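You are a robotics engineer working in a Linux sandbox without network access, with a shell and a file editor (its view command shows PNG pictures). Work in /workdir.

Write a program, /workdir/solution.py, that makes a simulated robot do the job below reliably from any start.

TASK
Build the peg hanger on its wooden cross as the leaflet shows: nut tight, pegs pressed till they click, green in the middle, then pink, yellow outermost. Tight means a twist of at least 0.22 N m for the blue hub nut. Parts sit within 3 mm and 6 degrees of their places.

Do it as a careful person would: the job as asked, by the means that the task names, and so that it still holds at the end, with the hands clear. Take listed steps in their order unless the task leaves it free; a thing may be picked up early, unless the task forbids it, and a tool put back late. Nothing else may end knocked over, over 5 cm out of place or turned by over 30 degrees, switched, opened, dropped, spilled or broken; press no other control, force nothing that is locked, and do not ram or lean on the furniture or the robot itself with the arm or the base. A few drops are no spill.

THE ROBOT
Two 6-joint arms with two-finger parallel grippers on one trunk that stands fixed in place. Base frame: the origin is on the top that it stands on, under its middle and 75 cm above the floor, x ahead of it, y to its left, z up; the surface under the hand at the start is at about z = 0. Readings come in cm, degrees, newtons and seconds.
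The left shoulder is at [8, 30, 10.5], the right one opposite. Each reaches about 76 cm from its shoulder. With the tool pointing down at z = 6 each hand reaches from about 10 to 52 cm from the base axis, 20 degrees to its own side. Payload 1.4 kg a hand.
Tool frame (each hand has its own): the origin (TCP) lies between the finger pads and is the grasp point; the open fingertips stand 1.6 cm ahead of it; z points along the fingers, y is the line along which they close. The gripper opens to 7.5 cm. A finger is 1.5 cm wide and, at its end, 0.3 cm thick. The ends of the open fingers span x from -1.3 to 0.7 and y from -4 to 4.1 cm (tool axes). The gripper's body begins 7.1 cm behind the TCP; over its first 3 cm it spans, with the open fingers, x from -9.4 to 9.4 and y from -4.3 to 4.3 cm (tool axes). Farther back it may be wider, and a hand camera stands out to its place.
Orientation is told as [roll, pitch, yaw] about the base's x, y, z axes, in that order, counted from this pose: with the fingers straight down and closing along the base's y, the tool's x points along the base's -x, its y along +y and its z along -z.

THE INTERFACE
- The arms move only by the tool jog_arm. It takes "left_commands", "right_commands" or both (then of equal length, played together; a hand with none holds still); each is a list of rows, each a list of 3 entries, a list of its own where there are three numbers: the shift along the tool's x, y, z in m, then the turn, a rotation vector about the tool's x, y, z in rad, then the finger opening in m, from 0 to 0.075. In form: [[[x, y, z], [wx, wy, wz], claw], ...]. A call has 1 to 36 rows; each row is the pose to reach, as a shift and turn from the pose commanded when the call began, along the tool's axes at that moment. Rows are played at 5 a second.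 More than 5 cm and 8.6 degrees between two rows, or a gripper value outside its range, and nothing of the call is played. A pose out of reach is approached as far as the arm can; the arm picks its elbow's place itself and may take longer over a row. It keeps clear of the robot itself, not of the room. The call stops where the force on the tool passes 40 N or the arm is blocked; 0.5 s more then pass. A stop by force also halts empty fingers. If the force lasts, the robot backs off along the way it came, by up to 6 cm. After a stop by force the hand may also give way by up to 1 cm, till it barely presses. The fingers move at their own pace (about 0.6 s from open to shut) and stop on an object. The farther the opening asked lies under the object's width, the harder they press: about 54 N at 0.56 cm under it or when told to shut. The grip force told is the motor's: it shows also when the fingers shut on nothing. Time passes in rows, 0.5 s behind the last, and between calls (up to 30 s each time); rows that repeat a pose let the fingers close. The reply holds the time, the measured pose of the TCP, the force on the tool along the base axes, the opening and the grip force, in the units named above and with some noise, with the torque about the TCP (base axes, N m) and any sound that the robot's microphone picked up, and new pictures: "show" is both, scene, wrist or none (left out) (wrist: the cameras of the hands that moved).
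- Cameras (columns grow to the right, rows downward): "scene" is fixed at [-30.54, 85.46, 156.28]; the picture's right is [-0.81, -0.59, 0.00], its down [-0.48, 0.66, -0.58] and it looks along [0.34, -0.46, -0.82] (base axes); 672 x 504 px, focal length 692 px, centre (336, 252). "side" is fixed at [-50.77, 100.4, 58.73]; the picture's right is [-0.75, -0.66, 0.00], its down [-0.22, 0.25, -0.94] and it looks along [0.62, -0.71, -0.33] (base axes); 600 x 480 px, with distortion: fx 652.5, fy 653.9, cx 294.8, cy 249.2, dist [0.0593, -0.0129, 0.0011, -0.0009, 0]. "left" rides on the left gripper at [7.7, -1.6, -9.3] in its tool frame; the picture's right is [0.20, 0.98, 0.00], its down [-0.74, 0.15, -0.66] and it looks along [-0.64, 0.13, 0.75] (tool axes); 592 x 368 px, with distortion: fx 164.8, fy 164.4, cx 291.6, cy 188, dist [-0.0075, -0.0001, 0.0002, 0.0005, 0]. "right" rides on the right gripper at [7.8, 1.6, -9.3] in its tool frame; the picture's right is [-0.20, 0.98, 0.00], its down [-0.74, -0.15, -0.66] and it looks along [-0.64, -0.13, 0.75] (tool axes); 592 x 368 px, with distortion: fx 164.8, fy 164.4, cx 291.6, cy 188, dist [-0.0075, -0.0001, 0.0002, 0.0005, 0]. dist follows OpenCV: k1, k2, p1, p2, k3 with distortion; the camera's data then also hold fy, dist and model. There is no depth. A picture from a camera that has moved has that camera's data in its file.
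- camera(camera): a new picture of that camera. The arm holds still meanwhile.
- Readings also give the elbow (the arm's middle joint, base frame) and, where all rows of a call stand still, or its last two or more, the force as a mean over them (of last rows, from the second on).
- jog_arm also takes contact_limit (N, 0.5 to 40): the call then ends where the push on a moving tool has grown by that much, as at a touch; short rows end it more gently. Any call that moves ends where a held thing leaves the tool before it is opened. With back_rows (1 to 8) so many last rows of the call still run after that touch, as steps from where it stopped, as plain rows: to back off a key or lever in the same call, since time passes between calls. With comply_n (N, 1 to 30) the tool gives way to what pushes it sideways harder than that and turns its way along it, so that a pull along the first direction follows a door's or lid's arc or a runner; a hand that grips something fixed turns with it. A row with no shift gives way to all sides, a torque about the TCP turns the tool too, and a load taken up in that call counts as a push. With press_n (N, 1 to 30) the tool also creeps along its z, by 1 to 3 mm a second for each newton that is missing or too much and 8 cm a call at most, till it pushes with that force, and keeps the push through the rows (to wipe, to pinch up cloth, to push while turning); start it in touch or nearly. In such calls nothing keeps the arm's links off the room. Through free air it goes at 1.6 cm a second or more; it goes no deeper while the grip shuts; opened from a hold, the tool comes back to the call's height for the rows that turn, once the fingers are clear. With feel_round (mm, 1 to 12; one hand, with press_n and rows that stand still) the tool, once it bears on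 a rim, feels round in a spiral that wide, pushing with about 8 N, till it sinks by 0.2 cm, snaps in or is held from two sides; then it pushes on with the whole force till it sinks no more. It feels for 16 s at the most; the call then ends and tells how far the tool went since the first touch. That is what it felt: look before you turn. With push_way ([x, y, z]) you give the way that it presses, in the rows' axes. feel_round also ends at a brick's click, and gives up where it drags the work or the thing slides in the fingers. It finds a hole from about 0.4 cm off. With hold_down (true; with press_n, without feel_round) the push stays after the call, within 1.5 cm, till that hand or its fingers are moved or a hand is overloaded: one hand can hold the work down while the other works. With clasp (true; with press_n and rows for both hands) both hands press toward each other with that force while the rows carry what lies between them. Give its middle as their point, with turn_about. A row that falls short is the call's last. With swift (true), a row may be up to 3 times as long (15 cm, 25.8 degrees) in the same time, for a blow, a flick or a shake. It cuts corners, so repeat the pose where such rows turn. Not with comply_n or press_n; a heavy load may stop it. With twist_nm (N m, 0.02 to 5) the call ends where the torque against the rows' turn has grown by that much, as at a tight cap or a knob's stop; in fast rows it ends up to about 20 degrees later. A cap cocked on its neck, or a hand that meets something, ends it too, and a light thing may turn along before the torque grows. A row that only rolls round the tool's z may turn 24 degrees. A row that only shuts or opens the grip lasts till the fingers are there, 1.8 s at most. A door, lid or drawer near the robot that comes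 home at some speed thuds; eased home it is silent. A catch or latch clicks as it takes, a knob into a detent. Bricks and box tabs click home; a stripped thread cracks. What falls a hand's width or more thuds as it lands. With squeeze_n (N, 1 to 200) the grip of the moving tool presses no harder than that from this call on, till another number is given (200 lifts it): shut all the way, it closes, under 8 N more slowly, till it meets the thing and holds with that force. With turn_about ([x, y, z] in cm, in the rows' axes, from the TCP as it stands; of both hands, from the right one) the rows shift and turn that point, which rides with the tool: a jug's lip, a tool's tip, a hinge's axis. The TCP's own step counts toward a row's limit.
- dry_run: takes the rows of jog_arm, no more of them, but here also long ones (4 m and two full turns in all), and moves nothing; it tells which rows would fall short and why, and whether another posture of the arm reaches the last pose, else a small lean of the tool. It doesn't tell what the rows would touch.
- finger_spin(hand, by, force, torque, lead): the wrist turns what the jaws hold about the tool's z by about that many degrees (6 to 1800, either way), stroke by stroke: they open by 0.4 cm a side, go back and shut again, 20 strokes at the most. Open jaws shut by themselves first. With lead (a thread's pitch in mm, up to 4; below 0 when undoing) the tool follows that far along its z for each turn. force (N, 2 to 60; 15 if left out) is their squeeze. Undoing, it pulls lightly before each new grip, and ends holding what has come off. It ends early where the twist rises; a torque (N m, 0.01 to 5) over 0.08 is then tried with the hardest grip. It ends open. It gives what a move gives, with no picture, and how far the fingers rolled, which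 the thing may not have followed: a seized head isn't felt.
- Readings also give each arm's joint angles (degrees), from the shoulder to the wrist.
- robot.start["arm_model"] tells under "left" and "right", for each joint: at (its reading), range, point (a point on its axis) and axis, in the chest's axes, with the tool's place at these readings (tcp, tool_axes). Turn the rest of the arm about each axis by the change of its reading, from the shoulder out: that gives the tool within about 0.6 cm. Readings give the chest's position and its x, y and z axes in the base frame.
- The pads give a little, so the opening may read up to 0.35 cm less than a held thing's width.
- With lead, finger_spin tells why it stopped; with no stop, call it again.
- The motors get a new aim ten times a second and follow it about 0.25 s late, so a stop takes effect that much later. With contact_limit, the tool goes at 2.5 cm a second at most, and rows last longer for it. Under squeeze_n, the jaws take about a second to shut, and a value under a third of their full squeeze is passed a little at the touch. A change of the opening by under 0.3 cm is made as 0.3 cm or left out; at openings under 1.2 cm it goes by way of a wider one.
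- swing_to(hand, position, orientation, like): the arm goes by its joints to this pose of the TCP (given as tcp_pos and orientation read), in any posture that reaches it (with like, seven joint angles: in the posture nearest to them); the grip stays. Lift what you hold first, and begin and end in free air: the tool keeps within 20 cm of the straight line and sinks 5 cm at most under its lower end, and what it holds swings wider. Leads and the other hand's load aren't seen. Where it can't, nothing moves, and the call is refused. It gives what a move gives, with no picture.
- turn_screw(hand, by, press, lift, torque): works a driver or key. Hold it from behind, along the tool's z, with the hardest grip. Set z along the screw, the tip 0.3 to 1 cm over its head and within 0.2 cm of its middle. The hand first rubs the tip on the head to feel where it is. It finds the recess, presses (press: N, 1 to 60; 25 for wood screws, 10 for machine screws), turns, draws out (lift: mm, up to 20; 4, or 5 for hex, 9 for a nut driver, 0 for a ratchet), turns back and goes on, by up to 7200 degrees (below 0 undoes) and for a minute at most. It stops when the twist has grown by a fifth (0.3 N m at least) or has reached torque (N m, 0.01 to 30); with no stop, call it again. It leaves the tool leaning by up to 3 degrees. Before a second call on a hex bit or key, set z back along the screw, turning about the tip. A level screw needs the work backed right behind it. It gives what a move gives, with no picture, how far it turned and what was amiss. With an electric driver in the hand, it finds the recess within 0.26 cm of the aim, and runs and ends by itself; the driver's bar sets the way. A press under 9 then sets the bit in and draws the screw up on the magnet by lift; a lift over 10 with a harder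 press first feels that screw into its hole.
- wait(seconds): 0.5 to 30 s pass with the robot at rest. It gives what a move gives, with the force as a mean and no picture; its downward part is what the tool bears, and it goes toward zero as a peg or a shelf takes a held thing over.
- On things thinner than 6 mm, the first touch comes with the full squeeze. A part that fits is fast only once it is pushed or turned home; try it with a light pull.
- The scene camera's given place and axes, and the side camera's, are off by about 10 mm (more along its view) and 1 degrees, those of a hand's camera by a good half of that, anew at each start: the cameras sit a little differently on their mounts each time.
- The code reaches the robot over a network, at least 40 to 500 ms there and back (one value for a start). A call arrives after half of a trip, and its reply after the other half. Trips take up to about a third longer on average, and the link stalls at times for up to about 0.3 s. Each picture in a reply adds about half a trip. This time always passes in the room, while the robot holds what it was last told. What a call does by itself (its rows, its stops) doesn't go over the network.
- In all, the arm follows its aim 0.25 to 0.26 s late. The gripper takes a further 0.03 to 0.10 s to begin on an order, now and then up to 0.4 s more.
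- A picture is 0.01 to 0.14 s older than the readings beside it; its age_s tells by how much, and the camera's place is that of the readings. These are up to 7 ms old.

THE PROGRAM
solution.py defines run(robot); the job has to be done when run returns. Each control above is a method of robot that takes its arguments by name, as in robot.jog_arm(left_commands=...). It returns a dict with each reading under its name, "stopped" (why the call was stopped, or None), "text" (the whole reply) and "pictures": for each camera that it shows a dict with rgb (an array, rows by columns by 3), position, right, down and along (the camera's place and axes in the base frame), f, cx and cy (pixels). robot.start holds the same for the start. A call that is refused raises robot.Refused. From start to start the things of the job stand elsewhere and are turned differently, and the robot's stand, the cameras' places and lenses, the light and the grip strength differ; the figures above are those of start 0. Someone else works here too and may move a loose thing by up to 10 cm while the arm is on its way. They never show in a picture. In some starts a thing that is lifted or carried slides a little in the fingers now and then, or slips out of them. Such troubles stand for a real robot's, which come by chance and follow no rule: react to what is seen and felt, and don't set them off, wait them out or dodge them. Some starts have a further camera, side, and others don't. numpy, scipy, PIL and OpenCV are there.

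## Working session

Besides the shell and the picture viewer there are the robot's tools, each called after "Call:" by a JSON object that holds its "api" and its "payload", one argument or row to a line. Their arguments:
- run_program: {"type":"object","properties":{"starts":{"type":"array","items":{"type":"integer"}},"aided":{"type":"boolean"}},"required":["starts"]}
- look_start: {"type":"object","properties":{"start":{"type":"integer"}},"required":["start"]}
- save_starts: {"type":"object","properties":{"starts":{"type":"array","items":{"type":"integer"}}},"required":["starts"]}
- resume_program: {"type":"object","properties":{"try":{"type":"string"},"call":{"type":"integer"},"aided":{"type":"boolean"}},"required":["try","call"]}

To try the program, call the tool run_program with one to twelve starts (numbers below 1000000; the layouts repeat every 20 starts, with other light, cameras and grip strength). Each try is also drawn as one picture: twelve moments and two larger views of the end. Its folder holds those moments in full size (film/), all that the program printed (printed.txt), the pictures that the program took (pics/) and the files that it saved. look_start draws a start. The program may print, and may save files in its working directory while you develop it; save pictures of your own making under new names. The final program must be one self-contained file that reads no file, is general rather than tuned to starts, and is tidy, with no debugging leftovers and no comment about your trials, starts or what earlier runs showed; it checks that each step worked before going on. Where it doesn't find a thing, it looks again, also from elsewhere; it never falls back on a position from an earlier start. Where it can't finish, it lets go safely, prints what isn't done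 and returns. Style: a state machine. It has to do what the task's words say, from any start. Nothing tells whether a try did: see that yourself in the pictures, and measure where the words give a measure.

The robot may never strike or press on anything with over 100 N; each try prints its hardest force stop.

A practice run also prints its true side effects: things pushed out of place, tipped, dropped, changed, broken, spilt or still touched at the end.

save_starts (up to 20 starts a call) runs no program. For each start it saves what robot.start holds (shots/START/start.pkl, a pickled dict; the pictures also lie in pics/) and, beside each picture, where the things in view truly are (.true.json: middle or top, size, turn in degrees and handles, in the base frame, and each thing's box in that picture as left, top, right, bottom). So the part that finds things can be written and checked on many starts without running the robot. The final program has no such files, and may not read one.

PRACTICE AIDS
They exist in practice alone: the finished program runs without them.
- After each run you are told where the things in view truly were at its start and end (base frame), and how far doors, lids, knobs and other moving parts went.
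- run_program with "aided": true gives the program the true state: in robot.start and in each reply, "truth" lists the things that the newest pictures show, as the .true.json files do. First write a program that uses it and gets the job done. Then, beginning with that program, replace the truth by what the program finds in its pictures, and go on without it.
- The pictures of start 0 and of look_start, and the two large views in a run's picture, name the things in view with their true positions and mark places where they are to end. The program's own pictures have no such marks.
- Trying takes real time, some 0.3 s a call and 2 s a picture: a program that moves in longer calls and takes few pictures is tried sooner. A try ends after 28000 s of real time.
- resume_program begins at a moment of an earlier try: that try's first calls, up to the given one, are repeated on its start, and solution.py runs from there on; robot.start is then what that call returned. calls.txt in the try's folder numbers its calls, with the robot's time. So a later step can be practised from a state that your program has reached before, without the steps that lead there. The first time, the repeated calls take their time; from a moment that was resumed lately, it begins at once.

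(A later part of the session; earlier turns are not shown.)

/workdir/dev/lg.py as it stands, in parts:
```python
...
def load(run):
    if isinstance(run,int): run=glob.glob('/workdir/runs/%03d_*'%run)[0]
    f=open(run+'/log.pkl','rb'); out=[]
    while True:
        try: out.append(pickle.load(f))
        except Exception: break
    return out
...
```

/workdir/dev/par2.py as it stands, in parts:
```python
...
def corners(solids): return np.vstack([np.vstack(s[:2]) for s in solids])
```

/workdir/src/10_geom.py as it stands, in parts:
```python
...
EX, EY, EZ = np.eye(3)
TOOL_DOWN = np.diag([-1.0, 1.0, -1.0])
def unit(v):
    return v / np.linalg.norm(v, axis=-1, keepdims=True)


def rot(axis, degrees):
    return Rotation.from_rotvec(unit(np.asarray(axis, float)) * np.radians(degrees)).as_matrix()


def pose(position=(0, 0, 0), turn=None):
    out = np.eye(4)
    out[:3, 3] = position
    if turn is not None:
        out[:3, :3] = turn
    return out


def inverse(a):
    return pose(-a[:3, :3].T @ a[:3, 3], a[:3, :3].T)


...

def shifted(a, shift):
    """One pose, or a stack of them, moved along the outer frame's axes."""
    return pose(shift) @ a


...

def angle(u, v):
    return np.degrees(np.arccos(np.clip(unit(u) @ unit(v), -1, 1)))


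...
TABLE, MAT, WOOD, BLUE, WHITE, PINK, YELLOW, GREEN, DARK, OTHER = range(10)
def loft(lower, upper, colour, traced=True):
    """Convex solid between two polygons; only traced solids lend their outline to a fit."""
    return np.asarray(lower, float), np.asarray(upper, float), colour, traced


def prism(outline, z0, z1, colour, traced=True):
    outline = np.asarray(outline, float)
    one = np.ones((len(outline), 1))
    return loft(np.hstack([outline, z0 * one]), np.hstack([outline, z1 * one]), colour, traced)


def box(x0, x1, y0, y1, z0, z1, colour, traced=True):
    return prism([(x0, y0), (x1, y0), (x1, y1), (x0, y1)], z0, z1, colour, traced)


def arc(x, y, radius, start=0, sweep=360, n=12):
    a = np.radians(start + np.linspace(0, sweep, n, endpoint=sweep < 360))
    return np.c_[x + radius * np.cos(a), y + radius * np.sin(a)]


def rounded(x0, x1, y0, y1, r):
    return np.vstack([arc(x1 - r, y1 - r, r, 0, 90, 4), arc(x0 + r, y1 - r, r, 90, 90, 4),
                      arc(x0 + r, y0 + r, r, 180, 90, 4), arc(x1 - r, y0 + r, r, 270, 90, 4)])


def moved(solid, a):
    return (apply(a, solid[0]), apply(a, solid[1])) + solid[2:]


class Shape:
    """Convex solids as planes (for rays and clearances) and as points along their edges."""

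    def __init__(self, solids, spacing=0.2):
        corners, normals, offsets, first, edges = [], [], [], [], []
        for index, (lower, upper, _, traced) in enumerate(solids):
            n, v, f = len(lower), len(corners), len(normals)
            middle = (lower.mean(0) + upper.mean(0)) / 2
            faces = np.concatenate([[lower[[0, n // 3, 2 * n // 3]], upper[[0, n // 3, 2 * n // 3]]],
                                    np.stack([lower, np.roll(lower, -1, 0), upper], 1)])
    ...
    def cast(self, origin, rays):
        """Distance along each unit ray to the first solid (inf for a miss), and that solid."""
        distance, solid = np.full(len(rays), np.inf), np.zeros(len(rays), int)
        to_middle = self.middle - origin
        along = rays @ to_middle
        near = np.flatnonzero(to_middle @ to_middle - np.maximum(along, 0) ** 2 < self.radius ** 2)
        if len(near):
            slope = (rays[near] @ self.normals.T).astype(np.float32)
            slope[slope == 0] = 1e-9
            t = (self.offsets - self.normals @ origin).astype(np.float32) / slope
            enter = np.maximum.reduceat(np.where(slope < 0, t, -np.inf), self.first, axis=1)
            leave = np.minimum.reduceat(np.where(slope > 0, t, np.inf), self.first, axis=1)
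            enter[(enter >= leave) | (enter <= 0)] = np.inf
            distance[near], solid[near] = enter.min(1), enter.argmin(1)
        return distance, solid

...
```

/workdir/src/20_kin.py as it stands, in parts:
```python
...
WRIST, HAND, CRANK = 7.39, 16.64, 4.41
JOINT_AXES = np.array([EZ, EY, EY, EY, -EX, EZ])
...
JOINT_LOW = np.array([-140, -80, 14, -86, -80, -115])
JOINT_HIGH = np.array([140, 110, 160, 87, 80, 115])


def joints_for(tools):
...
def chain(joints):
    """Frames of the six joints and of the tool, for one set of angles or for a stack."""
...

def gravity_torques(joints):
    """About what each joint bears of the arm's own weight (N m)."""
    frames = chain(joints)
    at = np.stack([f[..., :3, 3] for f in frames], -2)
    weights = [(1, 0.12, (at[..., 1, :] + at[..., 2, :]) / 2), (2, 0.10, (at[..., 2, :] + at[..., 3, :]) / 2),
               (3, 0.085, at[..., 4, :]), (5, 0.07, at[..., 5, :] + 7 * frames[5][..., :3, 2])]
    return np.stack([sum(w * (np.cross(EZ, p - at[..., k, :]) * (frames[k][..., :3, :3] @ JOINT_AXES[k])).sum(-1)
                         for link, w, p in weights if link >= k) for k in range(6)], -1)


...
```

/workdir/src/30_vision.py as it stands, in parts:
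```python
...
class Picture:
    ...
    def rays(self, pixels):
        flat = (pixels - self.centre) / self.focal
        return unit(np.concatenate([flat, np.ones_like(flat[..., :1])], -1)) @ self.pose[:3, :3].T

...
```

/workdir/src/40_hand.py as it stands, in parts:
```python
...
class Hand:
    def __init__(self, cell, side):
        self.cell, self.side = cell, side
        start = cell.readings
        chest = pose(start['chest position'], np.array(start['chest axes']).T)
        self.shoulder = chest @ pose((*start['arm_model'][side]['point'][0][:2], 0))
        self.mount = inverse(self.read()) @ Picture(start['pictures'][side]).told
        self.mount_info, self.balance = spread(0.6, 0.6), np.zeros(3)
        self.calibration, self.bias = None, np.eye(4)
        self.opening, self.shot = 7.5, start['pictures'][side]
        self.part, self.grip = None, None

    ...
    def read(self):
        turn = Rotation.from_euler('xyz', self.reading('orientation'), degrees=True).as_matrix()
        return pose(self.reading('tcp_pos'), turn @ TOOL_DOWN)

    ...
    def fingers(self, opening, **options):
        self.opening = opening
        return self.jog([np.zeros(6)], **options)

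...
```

View /workdir/v/a.png

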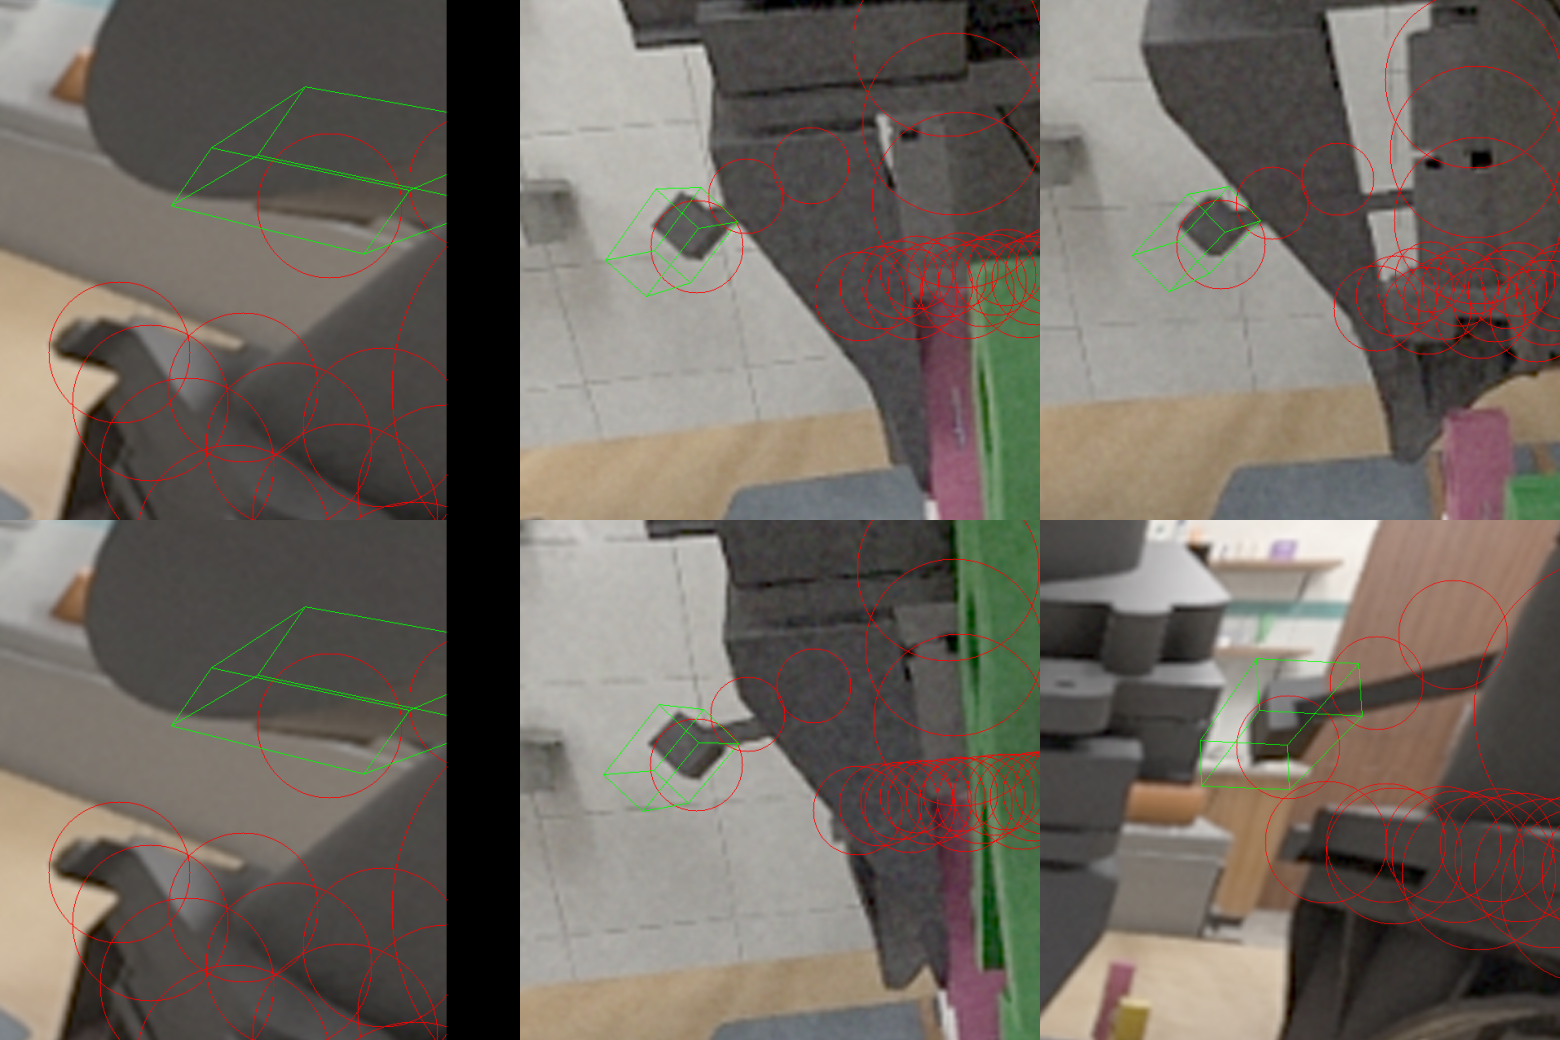

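```bash
cd /workdir && cp -r src src_old && python - <<'E'
import pickle
s=pickle.load(open('shots/0/start.pkl','rb')); print(s['arm_model']['left']['range'])
s=open('src/10_geom.py').read()
s=s.replace('''def shifted(a, shift):''','''def turned(a, point, axis, degrees):
    """A pose turned about an axis through a point, both in the outer frame."""
    return pose(point, rot(axis, degrees)) @ pose(-np.asarray(point, float)) @ a


def shifted(a, shift):''')
s=s.replace('''def angle(u, v):
    return np.degrees(np.arccos(np.clip(unit(u) @ unit(v), -1, 1)))
''','''def angle(u, v):
    return np.degrees(np.arccos(np.clip(unit(u) @ unit(v), -1, 1)))
''')
s=s.replace('''def moved(solid, a):''','''def cylinder(radius, z0, z1, colour, x=0, n=12, traced=True):
    return prism(arc(x, 0, radius, n=n), z0, z1, colour, traced)


def moved(solid, a):''')
s=s.replace('"""Convex solids as planes (for rays and clearances) and as points along their edges."""','"""Convex solids as planes (for rays) and as points along their edges."""')
a=s.index("        if len(near):\n            slope")
s=s[:a]+'''        for some in np.array_split(near, 1 + len(near) // 3000):
            slope = (rays[some] @ self.normals.T).astype(np.float32)
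            slope[slope == 0] = 1e-9
            t = (self.offsets - self.normals @ origin).astype(np.float32) / slope
            enter = np.maximum.reduceat(np.where(slope < 0, t, -np.inf), self.first, axis=1)
            leave = np.minimum.reduceat(np.where(slope > 0, t, np.inf), self.first, axis=1)
            enter[(enter >= leave) | (enter <= 0)] = np.inf
            distance[some], solid[some] = enter.min(1), enter.argmin(1)
        return distance, solid


def block(x0, x1, y0, y1, z0, z1, place=np.eye(4), corner=0):
    """A box to keep clear of: pose, half sizes and the radius of its upright corners."""
    middle = (x0 + x1) / 2, (y0 + y1) / 2, (z0 + z1) / 2
    return place @ pose(middle), (x1 - middle[0], y1 - middle[1], z1 - middle[2], corner)


def drum(radius, z0, z1, x=0):
    return block(x - radius, x + radius, -radius, radius, z0, z1, corner=radius)


class Obstacles:
    def __init__(self, blocks):
        back = np.array([inverse(place) for place, _ in blocks], np.float32)
        sizes = np.array([size for _, size in blocks], np.float32).T
        self.axes, self.shifts = back[:, :3, :3].transpose(1, 2, 0), back[:, :3, 3].T[:, None]
        self.corners = sizes[3]
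        self.cores = (sizes[:3] - np.outer((1, 1, 0), self.corners)).astype(np.float32)[:, None]

    def distance(self, points):
        """Distance of each point from the nearest block; 0 inside one."""
        flat, out = points.reshape(-1, 3).astype(np.float32), []
        for some in np.array_split(flat, 1 + len(flat) // 1000):
            x, y, z = np.maximum(np.abs(some @ self.axes + self.shifts) - self.cores, 0)
            out.append((np.maximum(np.sqrt(x * x + y * y) - self.corners, 0) ** 2 + z * z).min(1))
        return np.sqrt(np.concatenate(out)).reshape(points.shape[:-1])
'''
open('src/10_geom.py','w').write(s)
E
cat > src/15_models.py <<'E'
# ---------------------------------------------------------------------------
# The kit and its surroundings. The board's frame is the program's world:
# origin on the table under the hub, x toward the leaflet, z up.
# ---------------------------------------------------------------------------
MAT_TOP, HUB_TOP, BOLT_TOP, PIN_RADIUS, STUD = 0.8, 8.3, 10.6, 2.4, 0.9
BAR_WIDTH, BAR_TOP, ARM_STUDS = 1.2, 1.1, {PINK: 4.4, YELLOW: 9.4}
NUT_WIDTH, FLANGE_WIDTH, NUT_TOP, PITCH = 3.4, 5.8, 2.1, 0.2
PEG_THICKNESS, PEG_HEAD_WIDTH = 1.3, 1.55
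QUARTERS = [pose(turn=rot(EZ, 90 * k)) for k in range(4)]
ON_EDGE = pose(turn=rot(EX, 90))

RACKS = [(x - 0.87, x + 0.87, -32.97, -17.03, MAT_TOP, 1.38) for x in (-7.5, -0.5, 6.5)]
RAILS = [(x - 0.36, x + 0.36, 16.04, 33.47, MAT_TOP, 1.7) for x in (0, 7)]
FIN, POST = (4.7, 12.77, -0.47, 0.47, MAT_TOP, 8.27), (3.2, 4.67, -1.16, 1.16, MAT_TOP, 7.8)
LUGS = [(3.5, 4.4, y, y + 0.3, HUB_TOP, 8.9) for y in (-1.05, 0.75)]
BOARD = Shape([prism(rounded(-13.09, 13.09, -35.6, 35.6, 1.0), 0.76, 0.77, MAT)]
              + [moved(box(*size, WOOD), q) for q in QUARTERS for size in (FIN, POST)]
              + [box(*size, WOOD) for size in RACKS + RAILS], 0.3)
ROOM = Shape([box(-28, 38, -58, 48, -1, 0, TABLE, False), box(8, 38, -68.5, -37.2, 0, 11, OTHER, False),
              loft([(17, -24.7, 0), (36, -24.7, 0), (36, 17.7, 0), (17, 17.7, 0)],
                   [(34, -24.7, 29), (36, -24.7, 29), (36, 17.7, 29), (34, 17.7, 29)], OTHER, False)])
GROUND = [block(-60, 60, -90, 90, -5, 0), block(-13.5, 13.5, -36, 36, -1, MAT_TOP)]
FURNITURE = ([block(38, 60, -90, 90, 0, 90), block(8, 38, -68.5, -37.2, 0, 11), drum(4.7, 0, HUB_TOP),
              block(0, 15, -24.7, 17.7, 0, 33.6, pose((17, 0, 0), rot(EY, 30.4)))]
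             + [block(*size, q) for q in QUARTERS for size in [FIN] + LUGS]
             + [block(*size) for size in RACKS + RAILS])

# An arm's frame lies under its eye, x along the bar; nut and peg stand on their origins.
HUB = Shape([cylinder(4.6, 7.93, 8.31, BLUE, n=36), cylinder(0.65, HUB_TOP, 10.58, BLUE, n=8)]
            + [moved(box(*size, BLUE, False), q) for q in QUARTERS for size in LUGS], 0.2)
ARM = Shape([cylinder(0.78, 0.04, 1.13, WHITE, n=16),
             prism(np.vstack([[(0, 0.58), (0, -0.58)], arc(9.75, 0, 0.58, -90, 180, 7)]), 0.04, 1.08, WHITE)]
            + [cylinder(0.29, 1.08, 1.97, WHITE, x, 8) for x in ARM_STUDS.values()], 0.12)
NUT = Shape([cylinder(2.9, 0.04, 0.34, BLUE, n=28), cylinder(1.66, 0.34, 2.05, BLUE, n=20),
             cylinder(0.28, 2.05, 2.99, BLUE, n=8)], 0.15)
PEG_OUTLINES = [[(-0.34, 6.21), (-0.77, 4.82), (-0.63, 3.62), (0.63, 3.62), (0.77, 4.82), (0.34, 6.21)]] + [
    [(side * 0.63, 3.62), (side * 1.08, 1.34), (side * 0.85, 1.31), (0, 3.62)] for side in (1, -1)]
PEGS = {c: Shape([cylinder(0.6, 0.01, 1.27, c), box(-0.12, 0.12, -0.3, 0.3, 1.27, 3.3, c, False)]
                 + [moved(prism(outline, -0.63, 0.63, c), ON_EDGE) for outline in PEG_OUTLINES], 0.12)
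        for c in (GREEN, PINK, YELLOW)}

# Cross-sections of a finger in the tool's frame: z, x from and to, y from and to beyond the pad.
FINGER = np.array([(1.6, -0.48, 0.7, 0, 0.2), (0.7, -1.38, 0.7, 0, 0.4), (-0.5, -2.31, 0.7, 0.02, 0.54),
                   (-3.0, -4.59, 0.75, 0.19, 1.45), (-5.0, -6.19, 0.8, 0.28, 2.27),
                   (-6.1, -7.0, 0.8, 0.35, 2.35)])
LINKS = [Shape([box(*size, OTHER, False)]) for size in (
    (-6, 6, -6, 6, -11, 4), (-4, 4, -5, 5, -4, 30), (-10, 4, -4.5, 4.5, -4, 28), (-4, 4, -4.5, 4.5, -4, 11))]


@functools.lru_cache(32)
def gripper_shape(width):
    solids = [box(-9, 0.8, -5.2, 5.2, -20, -5.9, DARK, False)]
    for side in (1, -1):
        rings = [[(x, side * (width / 2 + y), z) for x, y in ((x0, y0), (x1, y0), (x1, y1), (x0, y1))]
                 for z, x0, x1, y0, y1 in FINGER]
        solids += [loft(rings[k], rings[k + 1], DARK, k < 4) for k in range(5)]
    return Shape(solids, 0.1)


@functools.lru_cache(32)
def gripper_balls(width):
    """Balls (x, y, z, radius in the tool's frame) that cover fingers, body and wrist."""
    balls = []
    for z in (1.5, 0.9, 0.2, -0.6, -1.5, -2.5, -3.7, -5.0):
        x0, x1, y0, y1 = (np.interp(-z, -FINGER[:, 0], FINGER[:, k]) for k in range(1, 5))
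        r = (y1 - y0) / 2
        for x in np.linspace(x0 + r, x1 - r, 2 + int((x1 - x0) / (0.7 + 2 * r))):
            balls += [(x, side * (width / 2 + y0 + r), z, r) for side in (1, -1)]
    reach = max(3.4, width / 2 + 1.2)
    balls += [(x, y, -7.6, 1.9) for x in np.linspace(-7.8, -0.7, 4) for y in np.linspace(-reach, reach, 4)]
    return np.array(balls + [(-CRANK, 0, z, 3.8) for z in (-11.0, -14.0, -17.0)])
E
git mv src/17_kinds.py src/25_kinds.py 2>/dev/null || mv src/17_kinds.py src/25_kinds.py
cat > src/25_kinds.py <<'E'
# ---------------------------------------------------------------------------
# Kinds of parts: how they look, how they can be held, and where they belong
# ---------------------------------------------------------------------------
DEEP, SHALLOW, TIPS = (-0.4, 0, 0.4), (-0.05, 0, 1.15), (0.1, 0, 1.45)


def pinch(point, yaw, tilt, pad):
    """Tool pose, tilted about its closing axis, that has its own point `pad` at `point`."""
    return pose(point, rot(EZ, yaw) @ rot(EY, tilt) @ TOOL_DOWN) @ pose(-np.array(pad, float))


@dataclass(eq=False)
class Kind:
    """What the program knows of one kind of part. Everything is given in the part's frame."""
    name: str
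    colour: int
    shape: Shape
    hull: list          # blocks that cover it
    balls: list = ()    # the same as balls, for when it is carried
    core: list = ()     # points that show its colour from every side
    rests: list = ()    # turns in which it tends to lie, the upright one first
    likes: list = ()    # moves after which it covers much the same pixels
    topples: list = ()  # (cost, turn) in which it may be let go on the mat to come upright
    pinches: list = ()  # (cost, point, turn of the closing axis from y, pad, width, good for seating)
    yaws: list = (0,)   # turns about its z after which it is the same
    entry: float = STUD  # how far above its seat it meets the pin, bolt or stud
    force: float = 0    # with which it is pressed home (N)

    @functools.cached_property
    def grasps(self):
        """Costs, tool poses, widths and fitness for seating of all grasps with room for the fingers."""
        found, hull = [], Obstacles(self.hull)
        for cost, point, axis, pad, width, proper in self.pinches:
            tools = np.array([pose(point, axis) @ pinch((0, 0, 0), yaw, tilt, pad)
                              for yaw in (0, 180) for tilt in range(-180, 180, 4)])
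            balls = gripper_balls(width + 0.2)
            centres = balls[:, :3] @ tools[:, :3, :3].transpose(0, 2, 1) + tools[:, None, :3, 3]
            tools = tools[(hull.distance(centres) > balls[:, 3] + 0.08).all(1)]
            for yaw in self.yaws:
                found += [(cost, tool, width, proper) for tool in pose(turn=rot(EZ, yaw)) @ tools] * (yaw < 180)
        return [np.array(column) for column in zip(*found)]


HUB_KIND = Kind('hub', BLUE, HUB, [drum(0.7, HUB_TOP, BOLT_TOP)])
ARM_KIND = Kind(
    'white arm', WHITE, ARM,
    hull=[drum(0.8, 0, BAR_TOP), block(0, 10.35, -0.6, 0.6, 0, BAR_TOP)]
    + [drum(0.3, BAR_TOP, BAR_TOP + STUD, x) for x in ARM_STUDS.values()],
    balls=[(x, 0, 0.8, 0.9) for x in np.linspace(0, 9.7, 9)],
    core=[(x, 0, 0.55) for x in np.linspace(0.6, 10, 14)] + [(-0.55, 0, 0.55), (0, 0.5, 0.55), (0, -0.5, 0.55)],
    rests=[rot(EX, roll) for roll in (0, 90, -90)],
    likes=[turned(turned(pose(), (0, 0, 0.55), EX, roll), (4.75, 0, 0), EZ, yaw)
           for yaw in (0, 180) for roll in (0, 90, -90, 180)],
    topples=[(cost, rot(EX, side * roll)) for side in (1, -1)
             for cost, roll in ((0, 0), (2, 20), (3, 30), (4, 36), (30, 110), (30, 124))],
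    pinches=[(abs(x - 3.4) / 2 + extra, (x, 0, 0.6), np.eye(3), pad, BAR_WIDTH, True)
             for x in (3.4, 4.6, 6.0, 7.4) for extra, pad in ((0, SHALLOW), (0.8, TIPS))]
    + [(abs(x - 6.4) / 4 + extra, (x, 0, BAR_TOP / 2), rot(EX, 90), pad, BAR_TOP, False)
       for x in (2.4, 6.4, 7.2) for extra, pad in ((1, SHALLOW), (1.8, TIPS))],
    force=8)
NUT_KIND = Kind(
    'blue nut', BLUE, NUT,
    hull=[drum(2.9, 0, 0.35), drum(1.7, 0.35, NUT_TOP), drum(0.3, NUT_TOP, NUT_TOP + STUD)],
    balls=[(x, y, 0.3, 0.6) for x, y in arc(0, 0, 2.4)] + [(0, 0, 1.5, 1.8)],
    core=[(x, y, z) for r, z, n in ((2.6, 0.17, 14), (1.4, 1.8, 8)) for x, y in arc(0, 0, r, n=n)],
    rests=[rot(EX, tilt) for tilt in (0, 125, 146)],
    likes=[turned(pose(), (0, 0, 0.6), EX, roll) for roll in (0, 180)],
    topples=[(0, np.eye(3))] + [(tilt / 10, rot((x, y, 0), tilt)) for tilt in (25, 40, 55) for x, y in arc(0, 0, 1)],
    pinches=[(0, (0, 0, 1.25), np.eye(3), SHALLOW, NUT_WIDTH, True),
             (0.8, (0, 0, 1.45), np.eye(3), SHALLOW, NUT_WIDTH, True),
             (2, (0, 0, 0.17), np.eye(3), SHALLOW, FLANGE_WIDTH, False)],
    yaws=range(0, 360, 20), entry=0.1, force=3)
PEG_KINDS = {colour: Kind(
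    name, colour, PEGS[colour],
    hull=[drum(0.6, 0, 1.3)] + [block(-x, x, -0.65, 0.65, z0, z1) for x, z0, z1 in (
        (1.08, 1.3, 2.3), (0.9, 2.3, 3), (0.77, 3, 5.4), (0.6, 5.4, 6.2))],
    balls=[(0, 0, z, 0.9) for z in np.linspace(0.7, 5.5, 6)],
    core=[(0, 0, z) for z in (0.3, 0.9, 3.3, 3.9, 5.4, 5.9)]
    + [(side * x, 0, z) for side in (1, -1) for x, z in ((0.85, 1.7), (0.55, 2.6), (0.55, 4.7))],
    rests=[np.eye(3), rot(EX, 90), rot(EY, 95)],
    likes=[turned(pose(turn=rot(EZ, yaw)), (0, 0, 3.1), EY, flip) for yaw in (0, 45, 90, 135) for flip in (0, 180)],
    topples=[(0, np.eye(3))],
    pinches=[(abs(z - 3.8) / 2 + extra, (0, 0, z), np.eye(3), pad, PEG_THICKNESS, True)
             for z in (3.8, 4.5, 5.2, 5.7) for extra, pad in ((0, DEEP), (1.5, SHALLOW), (2.5, TIPS))]
    + [(extra, (0, 0, z), rot(EZ, 90), pad, PEG_HEAD_WIDTH, False)
       for z in (4.2, 4.8) for extra, pad in ((2, SHALLOW), (2.5, TIPS))],
    yaws=(0, 180), force=22) for colour, name in ((GREEN, 'green peg'), (PINK, 'pink peg'), (YELLOW, 'yellow peg'))}


@dataclass(eq=False)
class Part:
    kind: Kind
    place: np.ndarray


@dataclass(eq=False)
class Seat:
    """Where a part belongs, as a pose on the part that sits on the parent seat."""
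    kind: Kind
    parent: 'Seat'
    local: np.ndarray
    part: Part = None
    failures: int = 0

    def place(self):
        return self.parent.part.place @ self.local


def leaflet(hub):
    """The seats in the leaflet's order: arms, nut, green peg, pink pegs, yellow pegs."""
    arms = [Seat(ARM_KIND, hub, QUARTERS[k] @ pose((PIN_RADIUS, 0, HUB_TOP))) for k in (0, 1, 3, 2)]
    nut = Seat(NUT_KIND, hub, pose((0, 0, BOLT_TOP - NUT_KIND.entry)))
    green = Seat(PEG_KINDS[GREEN], nut, pose((0, 0, NUT_TOP), rot(EZ, 90)))
    return arms + [nut, green] + [Seat(PEG_KINDS[colour], arm, pose((ARM_STUDS[colour], 0, BAR_TOP)))
                                  for colour in (PINK, YELLOW) for arm in arms]
E
cat > src/00_head.py <<'E'
"""Builds the peg hanger on its wooden cross.

Both hand cameras locate themselves by the board in every picture; the parts are found by
their colours and measured by their outlines. One hand works while the other one watches.
"""
import enum
import functools
import itertools
from dataclasses import dataclass

import cv2
import numpy as np
from scipy import ndimage
from scipy.spatial.transform import Rotation
E
python - <<'E'
s=open('/workdir/src/20_kin.py').read()
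s=s.replace('''def gravity_torques(joints):''','''def flex(joints, point):
    """Degrees by which the joints have to be told farther, per newton, to push straight down.

    `point`, in the tool's frame, is where the push acts.
    """
    frames = chain(joints)
    at = frames[6][..., :3, :3] @ point + frames[6][..., :3, 3]
    levers = [(np.cross(EZ, at - f[..., :3, 3]) * (f[..., :3, :3] @ axis)).sum(-1) for f, axis in zip(frames, JOINT_AXES)]
    return np.degrees(np.stack(levers, -1) / 100 / JOINT_STIFFNESS)


def gravity_torques(joints):''')
s=s.replace('''JOINT_HIGH = np.array([140, 110, 160, 87, 80, 115])
''','''JOINT_HIGH = np.array([140, 110, 160, 87, 80, 115])
JOINT_STIFFNESS = np.array([80, 80, 80, 10, 10, 10])  # N m per radian
''')
open('/workdir/src/20_kin.py','w').write(s)
E
```

```text
[[-148.0, 173.0], [-88.0, 118.0], [0.0, 0.0], [2.0, 175.0], [-88.0, 88.0], [2.0, 178.0], [-118.0, 118.0]]
```

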